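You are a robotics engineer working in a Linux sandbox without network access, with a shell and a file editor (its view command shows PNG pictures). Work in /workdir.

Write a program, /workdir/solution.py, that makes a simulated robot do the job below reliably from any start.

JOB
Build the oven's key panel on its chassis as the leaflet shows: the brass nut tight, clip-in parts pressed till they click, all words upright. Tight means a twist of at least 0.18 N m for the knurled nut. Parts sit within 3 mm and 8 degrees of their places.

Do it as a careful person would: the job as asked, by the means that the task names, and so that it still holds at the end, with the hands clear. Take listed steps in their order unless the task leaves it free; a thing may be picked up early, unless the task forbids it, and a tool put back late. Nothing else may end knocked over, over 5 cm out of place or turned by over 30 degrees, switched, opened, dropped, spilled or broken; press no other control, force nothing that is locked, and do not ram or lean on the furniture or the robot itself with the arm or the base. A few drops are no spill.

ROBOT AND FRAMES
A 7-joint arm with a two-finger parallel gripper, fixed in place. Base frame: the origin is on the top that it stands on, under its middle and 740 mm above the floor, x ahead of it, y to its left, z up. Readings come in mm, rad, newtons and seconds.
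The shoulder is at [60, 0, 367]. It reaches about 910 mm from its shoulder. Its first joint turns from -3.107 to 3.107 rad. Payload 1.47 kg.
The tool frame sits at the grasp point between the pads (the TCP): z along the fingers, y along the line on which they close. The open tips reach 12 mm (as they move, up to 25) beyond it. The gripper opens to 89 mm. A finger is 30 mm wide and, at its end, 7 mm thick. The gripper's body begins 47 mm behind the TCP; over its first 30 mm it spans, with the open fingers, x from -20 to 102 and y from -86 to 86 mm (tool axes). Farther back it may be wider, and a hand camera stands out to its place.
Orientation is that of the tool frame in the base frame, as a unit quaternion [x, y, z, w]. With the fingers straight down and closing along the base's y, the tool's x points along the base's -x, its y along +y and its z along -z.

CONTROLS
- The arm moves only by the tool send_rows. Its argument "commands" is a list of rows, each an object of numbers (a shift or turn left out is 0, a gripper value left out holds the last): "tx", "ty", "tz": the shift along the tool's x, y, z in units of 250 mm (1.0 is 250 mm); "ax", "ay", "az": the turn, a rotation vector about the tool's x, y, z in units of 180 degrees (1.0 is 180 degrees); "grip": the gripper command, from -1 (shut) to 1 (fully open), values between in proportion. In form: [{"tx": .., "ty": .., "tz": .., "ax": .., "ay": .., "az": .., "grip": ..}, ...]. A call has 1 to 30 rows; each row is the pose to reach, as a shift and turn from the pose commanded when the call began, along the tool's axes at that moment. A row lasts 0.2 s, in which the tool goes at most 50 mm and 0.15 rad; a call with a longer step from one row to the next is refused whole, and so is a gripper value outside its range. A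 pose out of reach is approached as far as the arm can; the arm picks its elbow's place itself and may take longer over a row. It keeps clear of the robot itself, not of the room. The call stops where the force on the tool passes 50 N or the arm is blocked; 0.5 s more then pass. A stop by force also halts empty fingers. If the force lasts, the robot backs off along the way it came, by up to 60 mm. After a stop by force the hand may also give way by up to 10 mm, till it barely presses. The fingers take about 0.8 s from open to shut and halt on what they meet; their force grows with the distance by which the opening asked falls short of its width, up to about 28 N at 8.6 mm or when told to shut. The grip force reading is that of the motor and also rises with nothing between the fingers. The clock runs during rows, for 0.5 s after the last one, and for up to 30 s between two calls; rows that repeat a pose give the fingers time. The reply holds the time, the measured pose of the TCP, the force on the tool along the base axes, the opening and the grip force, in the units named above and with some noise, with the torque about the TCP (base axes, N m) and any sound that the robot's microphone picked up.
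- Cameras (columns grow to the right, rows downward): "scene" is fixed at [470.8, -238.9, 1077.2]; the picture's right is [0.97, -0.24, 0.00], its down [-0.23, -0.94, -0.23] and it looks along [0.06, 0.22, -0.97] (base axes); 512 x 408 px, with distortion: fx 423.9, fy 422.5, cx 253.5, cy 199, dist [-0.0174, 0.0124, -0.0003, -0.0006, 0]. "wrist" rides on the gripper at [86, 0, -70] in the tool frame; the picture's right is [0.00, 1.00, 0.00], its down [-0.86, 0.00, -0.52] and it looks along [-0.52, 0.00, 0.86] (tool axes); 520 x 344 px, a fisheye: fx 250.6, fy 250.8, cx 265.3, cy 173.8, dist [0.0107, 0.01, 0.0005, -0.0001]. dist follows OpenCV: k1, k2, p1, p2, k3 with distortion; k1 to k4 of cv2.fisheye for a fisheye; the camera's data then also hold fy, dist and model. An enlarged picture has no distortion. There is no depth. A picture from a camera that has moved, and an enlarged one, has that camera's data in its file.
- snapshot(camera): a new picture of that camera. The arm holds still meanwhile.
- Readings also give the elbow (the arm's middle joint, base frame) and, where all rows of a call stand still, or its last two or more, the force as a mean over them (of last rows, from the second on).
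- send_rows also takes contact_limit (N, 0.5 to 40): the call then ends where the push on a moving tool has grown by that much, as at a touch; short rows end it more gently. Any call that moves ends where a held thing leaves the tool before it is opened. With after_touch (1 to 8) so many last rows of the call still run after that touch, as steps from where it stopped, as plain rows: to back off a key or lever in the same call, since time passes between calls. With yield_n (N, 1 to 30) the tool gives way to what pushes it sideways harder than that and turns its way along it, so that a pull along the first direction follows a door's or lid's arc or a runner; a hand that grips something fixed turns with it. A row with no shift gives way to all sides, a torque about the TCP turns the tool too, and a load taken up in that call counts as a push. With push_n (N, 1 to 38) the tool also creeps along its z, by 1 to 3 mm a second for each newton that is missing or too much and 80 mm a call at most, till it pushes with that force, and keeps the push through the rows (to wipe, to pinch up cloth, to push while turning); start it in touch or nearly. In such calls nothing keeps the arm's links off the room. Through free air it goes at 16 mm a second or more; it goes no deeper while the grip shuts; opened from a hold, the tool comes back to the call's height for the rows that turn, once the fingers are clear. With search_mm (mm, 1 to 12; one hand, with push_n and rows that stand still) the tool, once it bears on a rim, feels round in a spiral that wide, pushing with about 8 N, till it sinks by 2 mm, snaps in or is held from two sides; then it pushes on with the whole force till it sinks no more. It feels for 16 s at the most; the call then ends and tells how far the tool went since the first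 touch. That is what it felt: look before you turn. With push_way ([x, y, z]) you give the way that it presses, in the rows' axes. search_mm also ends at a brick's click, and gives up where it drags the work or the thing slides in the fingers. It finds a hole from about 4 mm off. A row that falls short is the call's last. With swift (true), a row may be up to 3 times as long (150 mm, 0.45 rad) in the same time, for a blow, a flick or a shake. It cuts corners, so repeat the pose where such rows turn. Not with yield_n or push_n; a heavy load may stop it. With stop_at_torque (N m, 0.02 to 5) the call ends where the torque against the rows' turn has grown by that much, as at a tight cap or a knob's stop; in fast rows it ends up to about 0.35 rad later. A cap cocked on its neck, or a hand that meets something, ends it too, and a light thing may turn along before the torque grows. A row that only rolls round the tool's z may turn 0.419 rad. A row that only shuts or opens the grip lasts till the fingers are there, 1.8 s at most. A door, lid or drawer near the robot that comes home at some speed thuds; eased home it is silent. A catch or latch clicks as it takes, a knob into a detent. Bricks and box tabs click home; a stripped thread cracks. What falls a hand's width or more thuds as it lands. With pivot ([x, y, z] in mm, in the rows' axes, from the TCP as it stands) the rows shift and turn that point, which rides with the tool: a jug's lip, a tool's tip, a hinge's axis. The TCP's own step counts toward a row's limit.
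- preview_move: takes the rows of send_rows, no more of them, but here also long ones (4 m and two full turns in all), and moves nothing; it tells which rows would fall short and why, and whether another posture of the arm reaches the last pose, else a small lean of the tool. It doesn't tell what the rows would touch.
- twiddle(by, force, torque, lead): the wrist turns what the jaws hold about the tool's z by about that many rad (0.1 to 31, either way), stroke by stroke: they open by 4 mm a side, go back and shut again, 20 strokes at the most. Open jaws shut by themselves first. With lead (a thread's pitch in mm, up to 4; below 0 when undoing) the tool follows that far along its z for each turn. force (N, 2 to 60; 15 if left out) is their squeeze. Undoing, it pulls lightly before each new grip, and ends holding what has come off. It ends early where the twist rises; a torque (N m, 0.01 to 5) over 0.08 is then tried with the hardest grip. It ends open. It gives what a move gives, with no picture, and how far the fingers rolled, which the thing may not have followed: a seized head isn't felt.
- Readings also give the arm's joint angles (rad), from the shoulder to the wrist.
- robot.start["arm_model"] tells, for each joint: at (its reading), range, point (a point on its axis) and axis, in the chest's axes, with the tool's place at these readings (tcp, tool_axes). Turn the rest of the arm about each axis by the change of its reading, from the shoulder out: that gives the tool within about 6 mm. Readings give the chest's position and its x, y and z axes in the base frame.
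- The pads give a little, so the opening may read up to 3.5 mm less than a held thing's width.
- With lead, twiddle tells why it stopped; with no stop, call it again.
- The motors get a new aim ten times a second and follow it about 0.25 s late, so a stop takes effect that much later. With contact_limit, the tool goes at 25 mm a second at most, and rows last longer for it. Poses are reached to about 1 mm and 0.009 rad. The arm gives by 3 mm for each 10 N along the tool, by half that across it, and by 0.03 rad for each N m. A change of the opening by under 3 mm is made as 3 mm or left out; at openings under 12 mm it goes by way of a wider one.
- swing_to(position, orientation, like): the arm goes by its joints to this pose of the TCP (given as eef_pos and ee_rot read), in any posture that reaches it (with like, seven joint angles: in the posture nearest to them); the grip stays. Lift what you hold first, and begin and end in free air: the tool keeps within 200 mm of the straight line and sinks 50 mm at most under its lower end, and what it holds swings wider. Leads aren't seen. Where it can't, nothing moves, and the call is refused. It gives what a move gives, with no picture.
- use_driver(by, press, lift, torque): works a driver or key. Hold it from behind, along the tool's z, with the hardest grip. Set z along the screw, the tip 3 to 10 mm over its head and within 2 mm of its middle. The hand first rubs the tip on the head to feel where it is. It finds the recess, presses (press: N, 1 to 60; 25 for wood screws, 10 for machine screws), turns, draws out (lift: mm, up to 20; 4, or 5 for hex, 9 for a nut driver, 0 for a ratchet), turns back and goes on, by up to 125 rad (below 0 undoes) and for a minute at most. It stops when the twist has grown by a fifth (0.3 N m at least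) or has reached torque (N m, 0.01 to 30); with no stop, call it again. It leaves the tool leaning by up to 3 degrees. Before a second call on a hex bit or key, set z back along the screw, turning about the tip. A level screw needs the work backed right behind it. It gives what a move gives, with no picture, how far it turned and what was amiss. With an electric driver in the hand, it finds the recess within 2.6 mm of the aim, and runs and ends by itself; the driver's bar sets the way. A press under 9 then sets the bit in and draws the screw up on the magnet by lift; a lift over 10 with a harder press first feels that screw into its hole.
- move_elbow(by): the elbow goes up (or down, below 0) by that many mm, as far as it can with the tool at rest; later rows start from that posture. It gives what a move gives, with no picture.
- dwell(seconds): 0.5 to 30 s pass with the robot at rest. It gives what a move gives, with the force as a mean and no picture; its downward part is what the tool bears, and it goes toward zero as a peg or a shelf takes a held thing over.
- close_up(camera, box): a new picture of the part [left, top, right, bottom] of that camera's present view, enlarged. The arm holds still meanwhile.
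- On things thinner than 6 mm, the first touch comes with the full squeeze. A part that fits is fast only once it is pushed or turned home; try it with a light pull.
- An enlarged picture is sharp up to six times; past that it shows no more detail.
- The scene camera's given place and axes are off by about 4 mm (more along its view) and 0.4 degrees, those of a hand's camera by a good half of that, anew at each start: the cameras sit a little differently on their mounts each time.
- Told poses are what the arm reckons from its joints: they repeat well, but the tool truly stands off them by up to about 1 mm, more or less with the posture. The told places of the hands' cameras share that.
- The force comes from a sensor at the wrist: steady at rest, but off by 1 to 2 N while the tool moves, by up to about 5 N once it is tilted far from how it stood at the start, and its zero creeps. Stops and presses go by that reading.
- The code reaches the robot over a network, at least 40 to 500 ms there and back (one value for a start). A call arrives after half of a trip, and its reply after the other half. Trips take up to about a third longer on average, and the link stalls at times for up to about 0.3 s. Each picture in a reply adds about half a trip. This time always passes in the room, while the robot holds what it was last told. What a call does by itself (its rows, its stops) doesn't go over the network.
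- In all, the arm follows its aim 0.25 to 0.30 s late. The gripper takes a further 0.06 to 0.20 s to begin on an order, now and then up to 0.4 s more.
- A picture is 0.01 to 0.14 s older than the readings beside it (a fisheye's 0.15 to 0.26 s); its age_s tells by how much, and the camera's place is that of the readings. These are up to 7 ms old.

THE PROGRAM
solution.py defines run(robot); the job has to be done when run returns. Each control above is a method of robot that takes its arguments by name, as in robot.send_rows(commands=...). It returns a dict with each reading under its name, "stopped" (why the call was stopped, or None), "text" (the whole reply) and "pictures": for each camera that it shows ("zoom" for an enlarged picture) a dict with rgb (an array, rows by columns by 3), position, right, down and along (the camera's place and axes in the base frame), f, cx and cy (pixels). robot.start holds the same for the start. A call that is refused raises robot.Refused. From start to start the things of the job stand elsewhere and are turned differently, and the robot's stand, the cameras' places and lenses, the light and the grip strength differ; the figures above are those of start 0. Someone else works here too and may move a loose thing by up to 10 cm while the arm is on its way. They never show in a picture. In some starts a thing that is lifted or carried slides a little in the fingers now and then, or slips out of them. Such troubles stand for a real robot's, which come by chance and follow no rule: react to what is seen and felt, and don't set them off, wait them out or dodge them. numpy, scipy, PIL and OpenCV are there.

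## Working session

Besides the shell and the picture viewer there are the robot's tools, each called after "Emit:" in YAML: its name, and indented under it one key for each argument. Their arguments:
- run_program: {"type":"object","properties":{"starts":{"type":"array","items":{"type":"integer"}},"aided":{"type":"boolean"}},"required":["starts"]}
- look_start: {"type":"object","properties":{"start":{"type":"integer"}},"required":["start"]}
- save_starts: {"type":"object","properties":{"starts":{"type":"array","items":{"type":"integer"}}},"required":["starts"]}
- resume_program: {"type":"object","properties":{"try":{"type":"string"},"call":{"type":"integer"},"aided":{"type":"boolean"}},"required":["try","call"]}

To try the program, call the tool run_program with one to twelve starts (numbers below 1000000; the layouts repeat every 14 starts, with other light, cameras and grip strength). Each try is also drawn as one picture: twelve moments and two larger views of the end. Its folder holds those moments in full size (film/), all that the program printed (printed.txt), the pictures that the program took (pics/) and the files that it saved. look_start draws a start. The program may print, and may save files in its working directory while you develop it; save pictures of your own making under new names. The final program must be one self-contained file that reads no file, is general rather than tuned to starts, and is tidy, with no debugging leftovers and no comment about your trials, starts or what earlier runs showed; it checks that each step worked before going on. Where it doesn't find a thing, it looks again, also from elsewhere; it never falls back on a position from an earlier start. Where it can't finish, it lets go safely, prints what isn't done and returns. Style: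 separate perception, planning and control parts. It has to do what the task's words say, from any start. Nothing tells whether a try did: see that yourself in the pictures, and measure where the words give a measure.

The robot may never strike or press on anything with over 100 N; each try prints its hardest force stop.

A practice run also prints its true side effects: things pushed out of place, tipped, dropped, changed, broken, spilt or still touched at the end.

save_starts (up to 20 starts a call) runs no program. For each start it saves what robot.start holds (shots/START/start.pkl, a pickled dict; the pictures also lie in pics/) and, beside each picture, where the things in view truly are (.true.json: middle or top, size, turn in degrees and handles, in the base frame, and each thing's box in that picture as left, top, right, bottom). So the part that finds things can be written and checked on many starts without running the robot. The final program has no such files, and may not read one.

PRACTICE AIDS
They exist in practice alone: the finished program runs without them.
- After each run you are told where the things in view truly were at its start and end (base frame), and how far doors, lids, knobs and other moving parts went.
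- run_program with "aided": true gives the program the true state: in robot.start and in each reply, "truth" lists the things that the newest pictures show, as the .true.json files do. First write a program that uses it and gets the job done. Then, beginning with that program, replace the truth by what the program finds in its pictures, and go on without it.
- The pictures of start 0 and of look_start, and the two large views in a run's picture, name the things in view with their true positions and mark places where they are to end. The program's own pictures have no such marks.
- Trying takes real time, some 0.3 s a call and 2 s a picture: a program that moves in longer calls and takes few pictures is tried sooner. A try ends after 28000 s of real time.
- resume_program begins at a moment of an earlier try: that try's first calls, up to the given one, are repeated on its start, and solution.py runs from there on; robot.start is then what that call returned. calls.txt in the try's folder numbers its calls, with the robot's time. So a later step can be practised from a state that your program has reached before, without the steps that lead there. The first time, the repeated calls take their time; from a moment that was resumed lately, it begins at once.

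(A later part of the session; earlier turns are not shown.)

```bash
cd /workdir && ls && wc -l src/*.py && cat mk.sh && cat src/00_head.py src/10_geometry.py src/20_product.py
```

```text
__pycache__
dev
lm.py
mk.sh
mont.py
pics
runs
shots
solution.py
src
start0
tr.sh
v
   16 src/00_head.py
  234 src/10_geometry.py
  253 src/20_product.py
   96 src/30_view.py
  103 src/32_fit.py
  172 src/34_find.py
   71 src/36_track.py
   66 src/50_kinematics.py
  214 src/52_plan.py
  135 src/70_arm.py
   87 src/72_survey.py
  251 src/74_fit.py
 1698 total
#!/bin/bash
# mk.sh            -> clean solution.py
# mk.sh hooks      -> with tracing
# mk.sh EXPERIMENT -> with tracing and dev/EXPERIMENT.py (defines experiment(robot))
cd /workdir
if [ -z "$1" ]; then cat src/*.py > solution.py
elif [ "$1" = hooks ]; then cat src/*.py dev/hooks.py > solution.py
else cat src/*.py dev/hooks.py dev/$1.py > solution.py; fi
python3 -m py_compile solution.py
"""Builds the microwave oven key panel on its chassis, in the order of the leaflet.

Lengths are in mm, angles in rad unless a name says otherwise, poses are 4x4 matrices.
The file has five parts: geometry, product data, perception, planning and control.
"""
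import itertools
import re
from dataclasses import dataclass, field
from functools import cached_property, lru_cache

import cv2
import numpy as np
from scipy import ndimage
from scipy.optimize import least_squares, linear_sum_assignment
from scipy.spatial.transform import Rotation


# =============================================================================
# Geometry
# =============================================================================

UP = np.array([0.0, 0.0, 1.0])


def unit(v):
    v = np.asarray(v, float)
    return v / np.maximum(np.linalg.norm(v, axis=-1, keepdims=True), 1e-12)


def wrap(angle, period=2 * np.pi):
    return (angle + period / 2) % period - period / 2


def pose(position=(0, 0, 0), turn=(0, 0, 0)):
    """Pose from a position and a rotation vector."""
    T = np.eye(4)
    T[:3, :3] = cv2.Rodrigues(np.array(turn, float))[0]
    T[:3, 3] = position
    return T


def flat_pose(x, y, z=0.0, yaw=0.0):
    return pose((x, y, z), (0, 0, yaw))


def inverse(T):
    out = np.eye(4)
    out[:3, :3] = T[:3, :3].T
    out[:3, 3] = -T[:3, :3].T @ T[:3, 3]
    return out


def apply(T, points):
    return np.asarray(points, float) @ T[:3, :3].T + T[:3, 3]


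def shifted(T, by):
    out = T.copy()
    out[:3, 3] += by
    return out


def turn_of(T):
    return Rotation.from_matrix(T[:3, :3]).as_rotvec()


def yaw_of(T):
    return np.arctan2(T[1, 0], T[0, 0])


def heading(yaw):
    return np.array([np.cos(yaw), np.sin(yaw), 0.0])


def tool_pose(position, yaw, pitch=0.0, roll=0.0):
    """Fingers down with the camera side towards yaw; a positive pitch swings the tips that way."""
    return flat_pose(*position, yaw) @ pose(turn=(np.pi + roll, 0, 0)) @ pose(turn=(0, pitch, 0))


class Shape:
    """A thing as the camera sees it: short pieces of its edges, round walls, and solids that hide them."""

    def __init__(self):
        self.pieces, self.walls, self.blocks, self.posts = [], [], [], []

    def edge(self, a, b, face1, face2, bevel=0.0, weight=1.0, tone=0, step=4.0):
        """A straight convex edge between two faces; tone is +1 for a light thing on a dark ground."""
        a, b = np.array(a, float), np.array(b, float)
        length = np.linalg.norm(b - a)
        count = max(1, int(round(length / step)))
        for share in (np.arange(count) + 0.5) / count:
            middle = (a + b) / 2 + (b - a) * (share - 0.5) * (1 - min(2.0 / length, 0.4))
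            self.pieces.append(np.r_[middle, (b - a) / length, face1, face2, 0.4 * length / count, bevel, weight, tone])
        return self

    def rim(self, size, z, up, at=(0, 0), inward=False, **look):
        """The four edges of a rectangle at height z; up is +1 on a top face, -1 on a bottom face."""
        half, centre = np.array(size) / 2, np.r_[at, z]
        for axis, side in itertools.product((0, 1), (-1, 1)):
            out, along = np.eye(3)[axis] * side, np.eye(3)[1 - axis] * half[1 - axis]
            middle = centre + out * half[axis]
            self.edge(middle - along, middle + along, UP * up, -out if inward else out, **look)
        return self

    def block(self, size, z0, z1, at=(0, 0)):
        half = np.array(size) / 2
        self.blocks.append(np.r_[np.array(at) - half, z0, np.array(at) + half, z1])
        return self

    def post(self, radius, z0, z1, at=(0, 0)):
        self.posts.append(np.r_[at, radius, z0, z1])
        return self

    def box(self, size, z0, z1, at=(0, 0), solid=True, **look):
        self.rim(size, z1, 1, at, **look).rim(size, z0, -1, at, **look)
        if z1 - z0 > 3.5:
            for sx, sy in itertools.product((-1, 1), (-1, 1)):
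                corner = np.array(at) + np.array(size) * (sx, sy) / 2
                self.edge(np.r_[corner, z0], np.r_[corner, z1], (sx, 0, 0), (0, sy, 0), **look)
        return self.block(size, z0, z1, at) if solid else self

    def collar(self, outer, inner, z0, z1, at=(0, 0), **look):
        """A rectangular wall round an opening."""
        self.box(outer, z0, z1, at, solid=False, **look)
        self.rim(inner, z1, 1, at, True, **look).rim(inner, z0, -1, at, True, **look)
        for axis, side in itertools.product((0, 1), (-1, 1)):
            size, shift = list(outer), np.zeros(2)
            size[axis] = (outer[axis] - inner[axis]) / 2
            shift[axis] = side * (outer[axis] + inner[axis]) / 4
            self.block(size, z0, z1, np.array(at) + shift)
        return self

    def circle(self, radius, z, face1, face2, at=(0, 0), bevel=0.0, weight=1.0, tone=0, count=24):
        """A round edge between two faces whose normals are given as (outward, upward)."""
        for angle in np.arange(count) * 2 * np.pi / count:
            out = heading(angle)
            faces = [unit(out * face[0] + UP * face[1]) for face in (face1, face2)]
            self.pieces.append(np.r_[np.r_[at, z] + out * radius, np.cross(UP, out), faces[0], faces[1],
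                                     min(2.4 / count, 0.1) * radius, bevel, weight, tone])
        return self

    def turned(self, profile, at=(0, 0), **look):
        """A turned body; its profile of (radius, z) runs from the underside over the outside to the top."""
        profile = np.array(profile, float)
        steps = np.diff(profile, axis=0)
        faces = unit(np.c_[steps[:, 1], -steps[:, 0]])
        for (radius, z), face1, face2 in zip(profile[1:-1], faces[:-1], faces[1:]):
            if face1[0] * face2[1] - face1[1] * face2[0] > 0.05:
                self.circle(radius, z, face1, face2, at, **look)
        for (r0, z0), (r1, z1) in zip(profile[:-1], profile[1:]):
            if abs(r1 - r0) < 1e-6 and z1 - z0 > 2:
                self.post(r0, z0, z1, at)
                self.walls.append(np.r_[at, r0, z0, z1, look.get("weight", 1.0), look.get("tone", 0)])
        return self

    def add(self, other, at):
        """Take in another shape, shifted to a place."""
        x, y, z = at
        self.pieces += [np.r_[piece[:3] + at, piece[3:]] for piece in other.pieces]
        self.walls += [wall + (x, y, 0, z, z, 0, 0) for wall in other.walls]
        self.blocks += [block + (x, y, z, x, y, z) for block in other.blocks]
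        self.posts += [post + (x, y, 0, z, z) for post in other.posts]
        return self

    @cached_property
    def bounds(self):
        """The lowest and the highest corner of the box round all solids."""
        boxes = np.array(self.blocks + [(x - r, y - r, z0, x + r, y + r, z1) for x, y, r, z0, z1 in self.posts])
        return boxes[:, :3].min(0), boxes[:, 3:].max(0)

    def gap(self, points):
        """The distance of each point from the nearest solid; below zero inside one."""
        outside = [np.maximum(block[:3] - points, points - block[3:]) for block in self.blocks]
        outside += [np.c_[np.hypot(*(points[:, :2] - (x, y)).T) - radius, np.maximum(z0 - points[:, 2], points[:, 2] - z1)]
                    for x, y, radius, z0, z1 in self.posts]
        return np.min([np.linalg.norm(np.maximum(out, 0), axis=1) + np.minimum(out.max(1), 0) for out in outside], axis=0)

    def skin(self, step):
        """Points all over the faces of the blocks."""
        points = []
        for block in self.blocks:
            lines = [np.linspace(low, high, int((high - low) / step) + 2) for low, high in zip(block[:3], block[3:])]
            filled = np.stack(np.meshgrid(*lines), -1).reshape(-1, 3)
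            points.append(filled[((filled == block[:3]) | (filled == block[3:])).any(1)])
        return np.concatenate(points)

    def hides(self, points, eye, margin=-0.15):
        """Which points a solid, grown by margin, hides from the eye."""
        ray = eye - points
        ray = np.where(np.abs(ray) < 1e-9, 1e-9, ray)

        def crosses(blocks):
            t0 = (blocks[None, :, :3] - margin - points[:, None]) / ray[:, None]
            t1 = (blocks[None, :, 3:] + margin - points[:, None]) / ray[:, None]
            enter, leave = np.minimum(t0, t1).max(2), np.maximum(t0, t1).min(2)
            return ((enter < leave) & (leave > 0) & (enter < 1)).any(1)

        hidden = np.zeros(len(points), bool)
        if not (self.blocks or self.posts) or not crosses(np.concatenate(self.bounds)[None]).any():
            return hidden
        if self.blocks:
            hidden |= crosses(np.array(self.blocks))
        for x, y, radius, z0, z1 in self.posts:
            t0, t1 = (z0 - margin - points[:, 2]) / ray[:, 2], (z1 + margin - points[:, 2]) / ray[:, 2]
            first, last = np.maximum(np.minimum(t0, t1), 0), np.minimum(np.maximum(t0, t1), 1)
            offset = points[:, :2] - (x, y)
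            nearest = np.clip(-(offset * ray[:, :2]).sum(1) / (ray[:, :2] ** 2).sum(1), first, last)
            hidden |= (first < last) & (np.linalg.norm(offset + ray[:, :2] * nearest[:, None], axis=1) < radius + margin)
        return hidden

    def seen_from(self, eye, cull=True):
        """The edge pieces as seen from the eye (in the shape's frame); hidden ones get no weight or are left out."""
        rows = list(self.pieces)
        for x, y, radius, z0, z1, weight, tone in self.walls:
            towards = np.arctan2(eye[1] - y, eye[0] - x)
            spread = np.arccos(min(radius / max(np.hypot(eye[0] - x, eye[1] - y), 1e-6), 1.0))
            count = max(1, int(round((z1 - z0) / 3)))
            for side, k in itertools.product((-1, 1), range(count)):
                out = heading(towards + side * spread)
                along = np.cross(UP, out)
                rows.append(np.r_[np.r_[x, y, z0 + (z1 - z0) * (k + 0.5) / count] + out * radius, UP, unit(out + along),
                                  unit(out - along), 0.4 * (z1 - z0) / count, 0.0, weight * (spread > 0.9), tone])
        rows = np.array(rows)
        points, tangent, face1, face2 = (rows[:, k:k + 3] for k in (0, 3, 6, 9))
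        half, bevel, weight, tone = rows[:, 12:].T
        view = unit(eye - points)
        facing = np.c_[(face1 * view).sum(1), (face2 * view).sum(1)]
        outline = facing.min(1) < 0.0
        out = unit(np.cross(tangent, view))
        out *= np.where(((face1 + face2) * out).sum(1) < 0, -1.0, 1.0)[:, None]
        weight = weight * np.where(outline, 1.0, np.where(facing.min(1) < 0.15, 0.5, 0.3))
        weight = weight * (facing.max(1) > 0.15) * (np.abs((tangent * view).sum(1)) < 0.93)
        weight = weight * ~self.hides(points, eye)
        points = points + bevel[:, None] * (np.where(outline[:, None], out, unit(face1 + face2)) - face1 - face2)
        edges = Edges(points, tangent * half[:, None], out, weight, tone * outline, outline)
        return edges.pick(weight > 0) if cull else edges


@dataclass
class Edges:
    points: np.ndarray
    span: np.ndarray
    out: np.ndarray
    weight: np.ndarray
    tone: np.ndarray
    outline: np.ndarray

    def pick(self, which):
        return Edges(*(values[which] for values in vars(self).values()))



# =============================================================================
# Product data: the parts, the chassis and the leaflet's steps
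# =============================================================================
# A part's frame has its origin in the middle of its underside and x the way its words read.
# The chassis' frame has its origin in the middle of the plate's top and y towards the display.

PLATE_HEIGHT, WOOD_SIZE = 24.0, (139.5, 278.5)
THREAD_PITCH, NUT_TORQUE = 1.0, 0.25    # mm, and N m with a margin over the 0.18 asked for
DISPLAY_Y, KEYS_Y, WELLS_Y, OPEN_Y = 101.7, 33.67, -81.34, -114.37
BEEPER_AT, SHAFT_AT = (-34.0, -14.36), (0.0, -40.35)
KEY_PITCH = (26.0, 14.5)
UP_FACE = (0, 1)
KEY_PLACES = [(i * KEY_PITCH[0], j * KEY_PITCH[1]) for j in (1, -1) for i in (-1, 0, 1)]


@dataclass(eq=False)
class Body:
    """What parts of one build have in common."""
    size: tuple
    shape: Shape
    entry: float         # how far above home it can first meet something
    guided: float        # how far above home it is safely within its guides
    tips: float          # height of the finger tips over its underside while it is fitted
    round: bool = False
    deck: float = None   # height of the face that has its outline, if that is not its top
    prod: tuple = None   # height and heading of the shut finger tips where they press on it

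    def __post_init__(self):
        self.deck = self.deck or self.size[2]
        self.prod = self.prod or (self.size[2], -np.pi / 2)
        self.solid = Shape().post(self.size[0] / 2, 0, self.size[2]) if self.round else self.shape

    def outline(self, grow=0.0, z=0.0, step=3.0):
        """Points round the body's footprint."""
        a, b = self.size[0] / 2 + grow, self.size[1] / 2 + grow
        if self.round:
            angles = np.linspace(0, 2 * np.pi, int(2 * np.pi * a / step) + 4, endpoint=False)
            return np.c_[a * np.cos(angles), a * np.sin(angles), 0 * angles + z]
        xs, ys = np.linspace(-a, a, int(2 * a / step) + 2), np.linspace(-b, b, int(2 * b / step) + 2)
        return np.array([(x, y, z) for x in xs for y in (-b, b)] + [(x, y, z) for x in (-a, a) for y in ys[1:-1]])

    def corners(self, grow=0.0):
        a, b = self.size[0] / 2 + grow, self.size[1] / 2 + grow
        return np.array(list(itertools.product((-a, a), (-b, b), (0, self.size[2]))))


@dataclass(eq=False)
class Part:
    name: str
    body: Body
    colour: tuple              # red, green and blue, with the table's grey as one
    seat: tuple                # its origin on the chassis when it is home
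    mark: np.ndarray = None    # what is printed on its top
    worded: bool = False
    joint: str = "clip"        # or "thread", or "rest" for a part that only lies on its place
    turn: float = 0.0          # heading of the hand on the chassis while a round part is fitted


MARK_SCALE = 4    # pixels of a mark to the mm


def stroke_mark(size, strokes, width, light=True):
    """A printed sign, drawn from strokes; rows run with y."""
    fine = 8 * MARK_SCALE
    image = np.zeros((size[1] * fine, size[0] * fine), np.uint8)
    lines = [np.round((np.array(stroke) + np.array(size) / 2) * fine).astype(np.int32) for stroke in strokes]
    cv2.polylines(image, lines, False, 255, int(width * fine))
    return cv2.resize(image, None, fx=1 / 8, fy=1 / 8, interpolation=cv2.INTER_AREA) * np.float32(1 if light else -1)


LETTERS = {
    "S": [[(1, .8), (.75, 1), (.25, 1), (0, .78), (.2, .56), (.8, .44), (1, .22), (.75, 0), (.25, 0), (0, .2)]],
    "T": [[(0, 1), (1, 1)], [(.5, 1), (.5, 0)]],
    "O": [[(0, .3), (0, .7), (.28, 1), (.72, 1), (1, .7), (1, .3), (.72, 0), (.28, 0), (0, .3)]],
    "P": [[(0, 0), (0, 1), (.75, 1), (1, .8), (1, .6), (.75, .4), (0, .4)]],
    "A": [[(0, 0), (.5, 1), (1, 0)], [(.15, .3), (.85, .3)]],
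    "R": [[(0, 0), (0, 1), (.7, 1), (.92, .82), (.92, .62), (.7, .45), (0, .45)], [(.55, .45), (1, 0)]],
    "E": [[(1, 0), (0, 0), (0, 1), (1, 1)], [(0, .5), (.9, .5)]],
    "N": [[(0, 0), (0, 1), (1, 0), (1, 1)]],
}


def word_mark(word, spans, height):
    width = 0.19 * height
    strokes = [(left + width / 2, (width - height) / 2) + np.array(stroke) * (right - left - width, height - width)
               for letter, (left, right) in zip(word, spans) for stroke in LETTERS[letter]]
    return stroke_mark((int(spans[-1][1]) * 2 + 2, 10), strokes, width)


def cap_marks():
    """The signs on the six small caps, in the order of the key card."""
    around, along = np.linspace(0, 2 * np.pi, 25), np.linspace(-5.7, 5.7, 25)
    circle = np.c_[np.cos(around), np.sin(around)]
    signs = [([[4.2 * circle[k], -4.2 * circle[k]] for k in (2, 6, 10)], True),
             ([np.c_[along, y - 0.7 * np.sin(along * 1.15)] for y in (-2.8, 0, 2.8)], True),
             ([[(-2.7, 4.2), (2.7, 4.2), (-2.7, -4.2), (2.7, -4.2), (-2.7, 4.2)]], False),
             ([[(-3.5, 0), (3.5, 0)]], False),
             ([radius * circle for radius in (4.4, 1.8, 1.0, 0.3)], True),
             ([[(-3.5, 0), (3.5, 0)], [(0, -3.5), (0, 3.5)]], True)]
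    return [stroke_mark((15, 10), strokes, 1.1, light) for strokes, light in signs]


def washer_shape(radius, bore, height, chamfer):
    shape = Shape().turned([(bore + 1, 0), (radius - chamfer, 0), (radius, chamfer), (radius, height - chamfer),
                            (radius - chamfer, height), (bore + 1, height), (bore, height - 1), (bore, 1), (bore + 1, 0)])
    shape.posts.pop()
    return shape


def peg_shape(radius, height, foot, head, **look):
    return Shape().turned([(0, 0), (radius - foot, 0), (radius, foot), (radius, height - head),
                           (radius - head, height), (0, height)], **look)


def spring_shape():
    shape = Shape().turned([(0, 0), (5.4, 0), (5.4, 13.5), (0, 13.5)], count=16)
    return shape.circle(4.2, 13.5, UP_FACE, (-1, 0), count=16)


def key_shape(size):
    return Shape().box(size[:2], 0, size[2], bevel=0.5)


def display_board_shape():
    shape = Shape().box((66, 28), 6.9, 8.5, bevel=0.3)
    return shape.box((49.5, 18.8), 8.5, 16.4, bevel=0.3).box((50, 18), 0, 6.9, bevel=0.3)


def switch_board_shape():
    shape = Shape().box((72, 47), 6.9, 8.5, bevel=0.3).box((40, 18), 0, 6.9, bevel=0.3)
    for at in KEY_PLACES:
        shape.rim((10, 10), 12, 1, at, bevel=0.4, step=5).block((10, 10), 8.5, 12, at)
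    return shape


def frame_shape():
    shape = Shape().box((88, 58), 0, 18, bevel=0.5)
    for at in KEY_PLACES:
        shape.rim((20.8, 14.8), 18, 1, at, inward=True, bevel=0.3, step=5)
    return shape


def cover_shape():
    return Shape().box((84, 44), 0, 20, bevel=0.4).rim((56.5, 24.4), 20, 1, inward=True, weight=2.0)


def chassis_shape():
    shape = Shape().box((95, 264), -11, 0.4, bevel=1.0, step=9, weight=0.3).block(WOOD_SIZE, -PLATE_HEIGHT, -11)
    shape.collar((56.7, 24.7), (50.5, 18.5), 0.6, 5.8, (0, DISPLAY_Y), tone=1, bevel=0.75)
    shape.collar((46.7, 24.7), (40.5, 18.5), 0.6, 5.8, (0, KEYS_Y), tone=1, bevel=0.75)
    for side in (-1, 1):
        for x, y, length in ((37.2, DISPLAY_Y, 37.2), (39.2, KEYS_Y, 51.2), (23.2, OPEN_Y, 19.3)):
            shape.box((3, length), 0.6, 5.8, (side * x, y), tone=1, bevel=1.06)
        for y in (-90, 90):
            shape.block((22, 25), -11, 2, (side * 58.6, y))
        shape.collar((38.65, 22.65), (32.5, 16.55), 0.6, 6.9, (side * 25, WELLS_Y), bevel=0.75)
        shape.turned([(0, 0.4), (3.05, 0.4), (3.05, 9.7), (1.85, 10.9), (0, 10.9)], (side * 12.5, OPEN_Y), tone=1, count=12)
    shape.turned([(7.22, 0.6), (9.45, 0.6), (10.35, 1.5), (10.35, 4), (9.45, 4.9), (8.12, 4.9), (7.22, 4), (7.22, 1.8), (8, 0.6)],
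                 BEEPER_AT, tone=1)
    shape.turned([(0, 0.4), (5, 0.4), (5, 18), (3.4, 19.6), (3, 19.6), (3, 27.2), (1.8, 28.4), (0, 28.4)], SHAFT_AT,
                 count=16, weight=0.5)
    return shape


def leaflet_shape():
    """A leaning sheet's frame has its origin in the middle of its foot and y up the sheet."""
    shape = Shape().rim((421, 298), 0, 1, (0, 149), step=12).block((421, 298), -100, 0, (0, 149))
    for x, y0 in ((-202, 8), (-101, 95), (1, 8), (103, 95), (204, 8)):
        shape.edge((x, y0, 0), (x, 270, 0), UP, (1, 0, 0), step=15, weight=0.5)
    return shape.rim((34, 67), 0, 1, (104, 46), step=6)


def card_shape():
    shape = Shape().rim((201, 201), 0, 1, (0, 100), step=12).block((201, 201), -100, 0, (0, 100))
    return shape.rim((178, 160), 0, 1, (0, 88), step=10).rim((164, 76), 0, 1, (0, 99), step=10, weight=0.5)


CHASSIS = chassis_shape()
SHEET_LEAN = pose(turn=(np.radians(60), 0, 0))
# Each sheet's shape, and where it may stand: a middle in the chassis' frame, a distance and an angle.
SHEETS = [(leaflet_shape(), (0, 230), 110, 16), (card_shape(), (380, 230), 170, 50)]
ROBOT_STAND = Shape().block((400, 346), 68, 102, (-59, 43)).block((320, 230), 0, 70, (-50, 10)).post(72, 100, 440, (60, 0))


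def leaflet_steps():
    """The parts in the order in which the leaflet has them fitted."""
    gold, green, slate = (1.05, 0.78, 0.24), (0.30, 0.68, 0.38), (0.46, 0.50, 0.58)
    beeper = Body((14, 14, 13), peg_shape(7, 13.3, 0.8, 0.6).circle(1.4, 13.3, UP_FACE, UP_FACE, count=8, weight=3),
                  5, 3.3, 6.5, round=True)
    switch_board = Body((72, 47, 12), switch_board_shape(), 6, 4.3, 2.5, deck=8.5, prod=(8.5, 0.0))
    display_board = Body((66, 28, 16.4), display_board_shape(), 6, 4.3, 2.5, deck=8.5)
    ring = Body((46, 46, 7.6), washer_shape(23.1, 5.35, 7.6, 0.85), 23, 1.5, 1.8, round=True)
    spring = Body((11, 11, 14), spring_shape(), 11, 1.5, 7, round=True)
    nut = Body((25.5, 25.5, 9), washer_shape(12.65, 5.26, 9.2, 0.8), 16, 8.5, 2.0, round=True)
    frame = Body((88, 58, 18), frame_shape(), 12, 4.3, 6)
    cover = Body((84, 44, 20), cover_shape(), 14, 4.3, 9)
    cap = Body((20, 14, 16), key_shape((20, 14, 16)), 6, 4.9, 10)
    key = Body((32, 16, 17), key_shape((32, 16, 17)), 7, 5.4, 9.5)
    bar = Body((56, 26, 18), key_shape((56, 26, 18)), 14, 4.3, 9)
    knob = Body((36, 36, 21), peg_shape(18.1, 21.3, 0.8, 0.1), 18, 5.5, 8, round=True)
    caps = {"blue": (0.38, 0.70, 1.08), "orange": (1.33, 0.74, 0.27), "yellow": (1.36, 1.16, 0.33),
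            "white": (1.33, 1.33, 1.28), "purple": (0.78, 0.52, 0.93), "black": (0.27, 0.27, 0.27)}
    colon = stroke_mark((4, 14), [[(0, y - 0.1), (0, y + 0.1)] for y in (1.2, -4.45)], 2.0)
    start = word_mark("START", [(-12.5, -8), (-7.6, -3.1), (-3.2, 1.8), (2.6, 7.4), (7.8, 12.3)], 5.4)
    stop = word_mark("STOP", [(-12.4, -7), (-6.4, -1), (-0.7, 5.8), (6.7, 12)], 6.4)
    opens = word_mark("OPEN", [(-14.8, -7.4), (-6.1, -0.1), (1.1, 7.1), (8.3, 14.7)], 7.4)
    return [
        Part("beeper", beeper, gold, (*BEEPER_AT, 0)),
        Part("switch board", switch_board, green, (0, KEYS_Y, 0)),
        Part("display board", display_board, green, (0, DISPLAY_Y, 0), colon, worded=True),
        Part("scale ring", ring, (1.3, 1.3, 1.3), (*SHAFT_AT, 0), joint="rest", turn=np.radians(-75)),
        Part("left spring", spring, (0.7, 0.7, 0.7), (-12.5, OPEN_Y, 0), joint="rest"),
        Part("right spring", spring, (0.7, 0.7, 0.7), (12.5, OPEN_Y, 0), joint="rest"),
        Part("knurled nut", nut, gold, (*SHAFT_AT, 7.6), joint="thread"),
        Part("key frame", frame, slate, (0, KEYS_Y, 0)),
        Part("display cover", cover, slate, (0, DISPLAY_Y, 0)),
        *[Part(f"{name} cap", cap, colour, (x, KEYS_Y + y, 12), mark)
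          for (name, colour), (x, y), mark in zip(caps.items(), KEY_PLACES, cap_marks())],
        Part("START key", key, (0.36, 0.88, 0.45), (25, WELLS_Y, 0), start, worded=True),
        Part("STOP key", key, (1.12, 0.33, 0.30), (-25, WELLS_Y, 0), stop, worded=True),
        Part("OPEN key", bar, slate, (0, OPEN_Y, 0), opens, worded=True),
        Part("timer knob", knob, (0.3, 0.3, 0.3), (*SHAFT_AT, 9.5)),
    ]


# The hand, in the tool frame.

FULL_OPENING = 89.0
RELEASE = 4.5    # how much the jaws open to let a fitted part go


def tip_reach(opening):
    """How far the finger tips stand beyond the TCP; the fingers swing on links as they shut."""
    return np.sqrt(55.0 ** 2 - (opening / 2 - 9.0) ** 2) - 30.0


def finger_shape(opening):
    shape, tip = Shape(), tip_reach(opening)
    for side, (width, thickness, back, front) in itertools.product((-1, 1), ((30, 7, 38, 0), (18, 13, 38, 10))):
        shape.block((width, thickness), tip - back, tip - front, (0, side * (opening + thickness) / 2))
    return shape


def palm_shape(opening):
    """The fingers' links, the gripper's body and the camera on its stalk."""
    shape, tip = Shape(), tip_reach(opening)
    for side, (thickness, back, front) in itertools.product((-1, 1), ((22, 50, 38), (35, 62, 50))):
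        shape.block((34, thickness), tip - back, tip - front, (0, side * (opening + thickness) / 2))
    shape.block((34, 106 + 0.76 * opening), -95, tip - 62).block((40, 112), -77, -47).block((60, 116), -105, -77)
    shape.block((76, 116), -200, -105).block((38, 48), -138, -85, (-39, 0))
    return shape.block((40, 30), -98, -57, (90, 0)).block((50, 14), -130, -85, (55, 0))
```

```bash
cd /workdir && cat src/70_arm.py src/72_survey.py
```

```text
# =============================================================================
# Control: the arm
# =============================================================================

class Setback(Exception):
    """A step did not go as planned; it may be tried again."""


class Arm:
    """The robot's controls, with a record of the commanded pose that rows start from."""

    # How far the tool gives for each newton, along the axes outward from the robot, sideways and up.
    GIVE = np.array([[0.64, 0, 0.28], [0, 0.6, 0], [0.28, 0, 0.53]])

    def __init__(self, robot):
        self.robot, self.reading = robot, robot.start
        self.kinematics = Kinematics(robot.start)
        self.aim = self.tool
        self.lens = View(robot.start["pictures"]["wrist"])
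        self.mount = inverse(self.tool) @ self.lens.told
        self.correction = np.eye(4)
        self.tare = np.zeros(3)
        self.heard = []

    @property
    def tool(self):
        return pose(self.reading["eef_pos"], Rotation.from_quat(self.reading["ee_rot"]).as_rotvec())

    @property
    def opening(self):
        return self.reading["opening"]

    @property
    def joints(self):
        return np.array(self.reading["joint angles"])

    @property
    def hand(self):
        """The hand as a cover in its own camera's view."""
        return [(finger_shape(self.opening), self.tool)]

    @property
    def force(self):
        return np.array(self.reading["wrist_force"]) - self.tare

    def call(self, control, **arguments):
        try:
            reply = getattr(self.robot, control)(**arguments)
        except self.robot.Refused as refusal:
            raise Setback(f"{control} was refused: {refusal}") from None
        if "eef_pos" in reply:
            self.reading = reply
        self.heard += re.findall(r"snap|click|pop|thud|crack", " ".join(re.findall(r"heard: (.*)", reply["text"])))
        return reply

    def rows(self, goals, step, hold):
        """Rows that lead in straight lines from the commanded pose through the goals, and stay at the last."""
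        poses, here = [], self.aim
        for goal in goals:
            change = inverse(here) @ goal
            shift, turn = change[:3, 3], turn_of(change)
            count = int(max(1, np.ceil(np.linalg.norm(shift) / step), np.ceil(np.linalg.norm(turn) / 0.14)))
            poses += [inverse(self.aim) @ here @ pose(shift * k / count, turn * k / count) for k in range(1, count + 1)]
            here = goal
        return [dict(zip(("tx", "ty", "tz", "ax", "ay", "az"), np.r_[T[:3, 3] / 250, turn_of(T) / np.pi].tolist()))
                for T in poses + poses[-1:] * hold]

    def move(self, *goals, opening=None, step=45.0, hold=0, **options):
        """Go through the goals, or stay, while the jaws go to an opening; returns whether the call ran to its end."""
        goals = goals or (self.aim,)
        rows = self.rows(goals, step, hold)
        while len(rows) > 30:
            step *= 1.3
            rows = self.rows(goals, step, hold)
        if opening is not None:
            rows = [dict(row, grip=float(np.clip(2 * opening / FULL_OPENING - 1, -1, 1))) for row in rows]
        reply = self.call("send_rows", commands=rows, **options)
        arrived = not reply["stopped"] and "out of reach" not in reply["text"]
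        self.aim = goals[-1] if arrived else self.tool
        return arrived

    def feel(self, goal):
        """Go slowly towards a pose; returns whether the tool touched something on the way."""
        self.tare = np.array(self.reading["wrist_force"])
        return not self.move(goal, step=2.0, contact_limit=4)

    def press(self, force):
        """Bear straight down on what the tool touches with about this force, and with none sideways."""
        x, y = self.tool[:2, 3] - self.kinematics.points[0, :2]
        axes = flat_pose(0, 0, 0, np.arctan2(y, x))[:3, :3]
        self.move(shifted(self.aim, axes @ self.GIVE @ axes.T @ (self.force - force * UP)), step=1.6, hold=1)

    def swing(self, joints):
        """Go by the joints, in a straight line; in shorter legs where the robot refuses the whole way."""
        for _ in range(10):
            start = self.joints
            for share in (1.0, 0.5, 0.25, 0.7, 0.35, 0.12):
                leg = start + share * (joints - start)
                goal = self.kinematics.forward(leg[None])[0][0]
                try:
                    reply = self.call("swing_to", position=goal[:3, 3].tolist(), like=leg.tolist(),
                                      orientation=Rotation.from_matrix(goal[:3, :3]).as_quat().tolist())
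                except Setback:
                    continue
                self.aim = self.tool if reply["stopped"] else goal
                if reply["stopped"]:
                    raise Setback(f"the arm was stopped on its way: {reply['stopped']}")
                if share == 1.0:
                    return
                break
            else:
                path = self.kinematics.forward(np.linspace(start, start + 0.25 * (joints - start), 5))[0]
                self.move(*path[1:], step=25)
        raise Setback("the arm found no way there")

    def camera_at(self, position, yaw, pitch):
        """The tool pose that puts the hand camera at a place; the angles are in degrees."""
        turn = tool_pose((0, 0, 0), np.radians(yaw), np.radians(pitch))
        return shifted(turn, np.array(position) - apply(turn, self.mount[:3, 3]))

    def rest(self):
        self.call("dwell", seconds=0.5)

    def look(self, points=None):
        """A picture from the hand camera: the whole view, or an enlargement that holds these points."""
        if points is None:
            return View(self.call("snapshot", camera="wrist")["pictures"]["wrist"], self.correction)
        pixels = self.lens.pixels(apply(inverse(self.tool @ self.mount @ self.correction), points))
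        middle, half = (pixels.max(0) + pixels.min(0)) / 2, np.maximum(np.ptp(pixels, axis=0) / 2, 40)
        middle = np.clip(middle, 20, self.lens.size - 20)
        box = np.r_[np.maximum(middle - half, 0), np.minimum(middle + half, self.lens.size - 1)]
        reply = self.call("close_up", camera="wrist", box=[int(value) for value in np.round(box)])
        return View(reply["pictures"]["zoom"], self.correction)


class Surveyor:
    """Moves the hand camera about and keeps the scene up to date."""

    def __init__(self, arm, parts):
        self.arm, self.parts = arm, parts
        self.scene = self.planner = None

    def travel(self, joints, held=None, hold=None):
        """Swing to joint angles by a way that is clear of all that is known."""
        load = apply(inverse(hold), held.body.outline(0.0, 0.0, 8.0)) if held else ()
        way = self.planner.route(self.arm.joints, joints, self.arm.opening, self.scene.things(held), load)
        if way is None:
            raise Setback("no clear way was found")
        for stop in way:
            self.arm.swing(stop)

    def go(self, tool):
        """Take the empty hand to a pose and let it settle; returns whether it can get there."""
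        joints, within = self.arm.kinematics.solve(tool)
        if not within[0] or (self.planner and self.planner.arm_room(joints, self.arm.opening, self.scene.things())[0] < 8):
            return False
        self.travel(joints[0]) if self.planner else self.arm.swing(joints[0])
        self.arm.rest()
        return True

    def find_bench(self):
        """Find the chassis and the two sheets from high above, and calibrate the hand camera on the chassis."""
        arm = self.arm
        arm.move(shifted(arm.aim, 80 * UP), opening=FULL_OPENING)
        for x, y in ((600, -20), (560, 180), (560, -220), (700, 0)):
            if self.go(arm.camera_at((x, y, 480), 0, 12)):
                overview = arm.look()
                chassis = find_chassis(CHASSIS, overview)
                if chassis.score * chassis.seen > 0.35:
                    break
        else:
            raise Setback("the chassis was not found")
        self.go(arm.camera_at(apply(chassis.pose, (100, 60, 425)), np.degrees(yaw_of(chassis.pose)) + 90, 35))
        behind = arm.look()
        self.scene = Scene(chassis.pose, table_colour(overview, chassis.pose), self.fixtures(behind, chassis.pose))
        self.planner = Planner(arm.kinematics, self.scene)
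        views = []
        for yaw, y in ((90, 50), (150, 0), (0, 90), (-90, -60), (0, -90)):
            if self.go(chassis.pose @ tool_pose((0, y, 90), np.radians(yaw))):
                views.append(arm.look(apply(chassis.pose, [(x, np.clip(y + by, -135, 135), 0) for x in (-50, 50) for by in (-70, 70)])))
        arm.correction, fit = calibrate(CHASSIS, views, chassis.pose)
        behind.pose = behind.told @ arm.correction
        self.scene.chassis, self.scene.fixtures = fit.pose, self.fixtures(behind, fit.pose)

    @staticmethod
    def fixtures(view, chassis):
        return [(ROBOT_STAND, np.eye(4))] + [(sheet[0], find_sheet(sheet, view, chassis, []).pose) for sheet in SHEETS]

    def scan(self, region, parts):
        """Sightings of parts in an enlargement of a region (x0, y0, x1, y1) of the table."""
        x0, y0, x1, y1 = region
        view = self.arm.look(np.array([(x, y, 0) for x in (x0, x1) for y in (y0, y1)]))
        covers = [(CHASSIS, self.scene.chassis)] + self.scene.fixtures + self.arm.hand
        return find_parts(view, parts, self.scene.table, covers, (x0 - 40, y0 - 40, x1 + 40, y1 + 40))

    def survey(self):
        """Look the whole table over for the parts that are not fitted yet."""
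        wanted = [part for part in self.parts if part not in self.scene.fitted]
        y, sightings = self.scene.chassis[1, 3], []
        self.arm.move(opening=FULL_OPENING)
        for camera_x, x0, x1, pitch in ((330, 60, 340, 0), (420, 270, 550, 15), (640, 480, 760, 15), (800, 690, 970, 20)):
            if self.go(self.arm.camera_at((camera_x, y, 450), 0, pitch)):
                sightings += self.scan((x0, y - 270, x1, y + 30), wanted) + self.scan((x0, y - 10, x1, y + 290), wanted)
        self.scene.loose = {part: sighting.pose for part, sighting in assign(sightings, wanted).items()}

    def look_for(self, part):
        """Find a part again that is not where it was: first round that spot, then all over the table."""
        last = self.scene.loose.pop(part, None)
        if last is not None:
            x, y = last[:2, 3]
            self.arm.move(opening=FULL_OPENING)
            if self.go(self.arm.camera_at((np.clip(x + 60, 330, 800), y, 420), 0, 18 if x > 300 else 0)):
                wanted = [part, *self.scene.loose]
                found = assign(self.scan((x - 130, y - 130, x + 130, y + 130), wanted), wanted)
                if part in found and found[part].quality > 0.4:
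                    self.scene.loose[part] = found[part].pose
                    return
        self.survey()
        if part not in self.scene.loose:
            raise Setback("it was not found")
```

```bash
cd /workdir && cat src/74_fit.py
```

```text
class Fitter:
    """Takes the parts one by one and fits them."""

    NEAR = 27.0     # how far short of a grasp the hand stops for a look
    HOVER = 9.0     # how far above its guides a part is held for a look
    TRIES = 5
    # Where a part is tried, in mm from its place, while it stands on the rim of its guides.
    SIDESTEPS = ((0, 0), (1.3, 0), (-1.3, 0), (0, 1.1), (0, -1.1), (2.6, 0), (-2.6, 0))

    def __init__(self, arm, surveyor):
        self.arm, self.surveyor, self.scene, self.planner = arm, surveyor, surveyor.scene, surveyor.planner
        self.grasp = None        # of the part in the hand
        self.as_taken = None     # a view of that part, its place and the hand as the jaws shut

    def fit(self, part):
        """Bring a part home, starting over after a setback."""
        for _ in range(self.TRIES):
            try:
                self.take(part)
                if not self.grasp.direct:
                    self.set_down(part)
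                    self.take(part)
                if not self.grasp.direct:
                    raise Setback("it is not held the way it is fitted")
                self.insert(part, self.line_up(part))
                return
            except Setback as setback:
                print(f"{part.name}: {setback}")
                self.recover(part)
        raise Setback("it could not be fitted")

    def recover(self, part):
        """Draw the hand back and free it."""
        arm = self.arm
        arm.move(shifted(arm.aim, max(130 - arm.tool[2, 3], 5) * UP), step=15)
        if self.holds():
            self.set_down(part)
        elif self.grasp:
            self.scene.loose[part], self.grasp = flat_pose(*arm.tool[:2, 3]), None
            self.surveyor.look_for(part)

    def holds(self):
        return self.grasp is not None and self.grasp.widths[0] - 4 < self.arm.opening < self.grasp.widths[1] + 1.5

    def carry(self, part, tool):
        """Take the held part to the standoff of a tool pose."""
        if self.holds():
            self.surveyor.travel(self.planner.reachable([tool])[0][0], part, self.grasp.hold)
        if not self.holds():
            raise Setback("it slipped out of the fingers")

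    def sight(self, part):
        """A close look at a loose part; where it turns out to be its twin, that is noted and None returned."""
        scene, guess = self.scene, self.scene.loose[part]
        view = self.arm.look(apply(guess, part.body.corners(14)))
        covers = scene.things(part) + self.arm.hand
        sighting = sight_standing(part, view, guess, scene.table, covers)
        return sighting if sighting.quality > 0.3 else None

    def take(self, part):
        """Pick a part up."""
        arm, scene, barred = self.arm, self.scene, []
        for _ in range(8):
            if part not in scene.loose:
                self.surveyor.look_for(part)
            planned = self.planner.grasp(part, arm.joints, barred)
            if planned is None:
                raise Setback("no way to take it was found")
            if planned.opening < arm.opening - 3:
                arm.move(opening=planned.opening)
            self.surveyor.travel(planned.joints)
            arm.move(backed(planned.tool, self.NEAR), opening=planned.opening, hold=2)
            sighting, grasp = self.sight(part), None
            if sighting:
                scene.loose[part] = sighting.pose
                grasp = self.planner.grasp(part, arm.joints, barred)
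            if grasp and np.linalg.norm(turn_of(inverse(planned.tool) @ grasp.tool)) < 0.3:
                if self.close_on(part, grasp):
                    return
                barred.append(grasp.tool)
                sighting = None
            arm.move(backed(planned.tool, self.NEAR), backed(planned.tool, STANDOFF), step=25)
            if not sighting:
                self.surveyor.look_for(part)
        raise Setback("it could not be taken")

    def close_on(self, part, grasp):
        """Go the last stretch to a grasp, shut the jaws and lift; returns whether the part is in them."""
        arm = self.arm
        if not arm.move(backed(grasp.tool, self.NEAR - 2), grasp.tool, opening=grasp.opening, step=5, contact_limit=5):
            return False
        arm.move(opening=0)
        self.grasp = grasp
        if not self.holds():
            self.grasp = None
            arm.move(opening=grasp.opening)
            return False
        del self.scene.loose[part]
        grasp.hold = settled(inverse(grasp.place) @ arm.tool)
        if grasp.direct:
            place = arm.tool @ inverse(grasp.hold)
            self.as_taken = (place, arm.look(apply(place, part.body.corners(8))), arm.hand[0])
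        arm.move(shifted(arm.aim, 15 * UP), shifted(backed(arm.aim, STANDOFF - 10), 15 * UP), step=25)
        return True

    def set_down(self, part):
        """Put the held part on a free spot of the table."""
        arm, grasp, taken = self.arm, self.grasp, []
        for _ in range(4):
            place = self.planner.rest_place(part, grasp, taken)
            if place is None:
                break
            tool = place @ grasp.hold
            self.carry(part, tool)
            arm.move(shifted(tool, 28 * UP))
            arm.feel(shifted(tool, -8 * UP))
            if not self.holds():
                raise Setback("it slipped out of the fingers")
            if arm.tool[2, 3] - tool[2, 3] < 6.5:
                arm.move(opening=min(grasp.widths[1] + 9, FULL_OPENING))
                self.scene.loose[part], self.grasp = place, None
                arm.move(backed(arm.aim, STANDOFF))
                return
            taken.append(place)
            arm.move(backed(tool, STANDOFF))
        raise Setback("no free spot was found to set it down")

    def line_up(self, part):
        """Hold a part over its place, see that it sits in the fingers as it did, and return where its home is."""
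        arm, scene, seat, hold = self.arm, self.scene, self.scene.seat(part), self.grasp.hold
        self.carry(part, seat @ hold)
        arm.move(shifted(seat, (part.body.entry + self.HOVER) * UP) @ hold, hold=1)
        if not self.holds():
            raise Setback("it slipped out of the fingers")
        held = arm.tool @ inverse(hold)
        view = arm.look(np.r_[apply(held, part.body.corners(8)), apply(seat, part.body.corners(22))])
        place, before, hand = self.as_taken
        if has_slid(part.body, place, before, view, hand):
            raise Setback("it slid in the fingers")
        fit = refine(scene.assembly(), [view], scene.chassis, (0.7, 0.7, 0.1, 0.001, 0.001, 0.001), [(part.body.solid, held)] + arm.hand)
        return shifted(seat, np.clip(0.7 * (fit.pose @ inverse(scene.chassis) @ seat - seat)[:3, 3], -0.7, 0.7) * (1, 1, 0))

    def height(self, home):
        """How far the held part is above its home, if it has not slid."""
        return (self.arm.tool @ inverse(self.grasp.hold))[2, 3] - home[2, 3]

    def enter(self, part, home):
        """Lower the held part into its guides with a light push."""
        arm, body = self.arm, part.body
        for x, y in self.SIDESTEPS:
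            tool = home @ flat_pose(x, y) @ self.grasp.hold
            arm.move(shifted(tool, (body.entry + 4) * UP), step=5)
            arm.feel(shifted(tool, -3 * UP))
            for _ in range(8):
                before = self.height(home)
                if not self.holds():
                    raise Setback("it slipped out of the fingers")
                arm.press(7)
                if self.height(home) < body.guided:
                    return
                if before - self.height(home) < 0.5:
                    break
            arm.press(0)
        raise Setback("it did not go into its guides")

    def click(self, forces):
        """Press harder step by step; returns whether the clip was heard."""
        for force in forces:
            if "snap" not in self.arm.heard:
                self.arm.press(force)
        return "snap" in self.arm.heard

    def let_go(self, home):
        arm, width = self.arm, self.grasp.widths[0]
        arm.press(1)
        arm.move(opening=width + RELEASE)
        tool, self.grasp = home @ self.grasp.hold, None
        arm.move(shifted(arm.aim, 10 * UP), shifted(tool, 45 * UP), step=15, hold=1)

    def prod(self, part, home):
        """Press a part that stands in its guides with the shut finger tips; returns whether it is home."""
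        arm, (height, turn) = self.arm, part.body.prod
        tool = self.scene.chassis @ flat_pose(*part.seat) @ tool_pose((0, 0, height + tip_reach(0)), turn)
        arm.move(shifted(tool, 45 * UP), shifted(tool, 16 * UP), opening=0, step=12)
        arm.feel(shifted(tool, -4 * UP))
        clicked = self.click((15, 27, 38, 38))
        level = arm.tool[2, 3] - tool[2, 3]
        arm.press(1)
        arm.move(shifted(tool, 45 * UP), step=15)
        if clicked or abs(level + 1.5) < 1.2:
            return
        self.scene.loose[part] = shifted(home, (level + 1.5) * UP)
        raise Setback("it did not click")

    def screw(self, part, home):
        """Run the nut down its thread and tighten it."""
        arm, tool, height = self.arm, home @ self.grasp.hold, self.height(home)
        arm.press(2)
        for _ in range(6):
            reply = arm.call("twiddle", by=19.0, force=15, torque=NUT_TORQUE, lead=THREAD_PITCH)
            arm.aim = arm.tool
            height -= THREAD_PITCH * reply["fingers rolled"] / (2 * np.pi)
            if reply["stopped"]:
                break
            arm.move(tool_pose(tool[:3, 3] + (max(height, 0) + 0.5) * UP, yaw_of(arm.tool)))
        self.grasp = None
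        arm.move(shifted(arm.aim, 45 * UP), step=15, hold=1)

    def insert(self, part, home):
        arm = self.arm
        arm.heard.clear()
        self.enter(part, home)
        if part.joint == "thread":
            self.screw(part, home)
        else:
            clicked = part.joint == "rest" or self.click((14, 19, 23, 23))
            self.let_go(home)
            if not clicked:
                self.prod(part, home)
        self.confirm(part)
        arm.move(shifted(arm.aim, 30 * UP))

    def confirm(self, part):
        """See that a part that was let go is on its place."""
        scene, seat = self.scene, self.scene.seat(part)
        view = self.arm.look(apply(seat, part.body.corners(16)))
        fit = refine(part.body.shape, [view], seat, (0.7, 0.7, 0.3, 0.005, 0.005, 0.01), scene.things(part) + self.arm.hand)
        scene.fitted.append(part)


def build(arm, surveyor, parts):
    fitter = Fitter(arm, surveyor)
    for part in parts:
        if part not in surveyor.scene.fitted:
            fitter.fit(part)


def run(robot):
    arm, parts = Arm(robot), leaflet_steps()
    surveyor = Surveyor(arm, parts)
    try:
        surveyor.find_bench()
        surveyor.survey()
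        build(arm, surveyor, parts)
    except Setback as setback:
        print(f"Stopped: {setback}")
    arm.move(shifted(arm.aim, max(200 - arm.tool[2, 3], 5) * UP))
    left = [part.name for part in parts if not surveyor.scene or part not in surveyor.scene.fitted]
    print("Not done: " + ", ".join(left) if left else "The key panel is built.")
```

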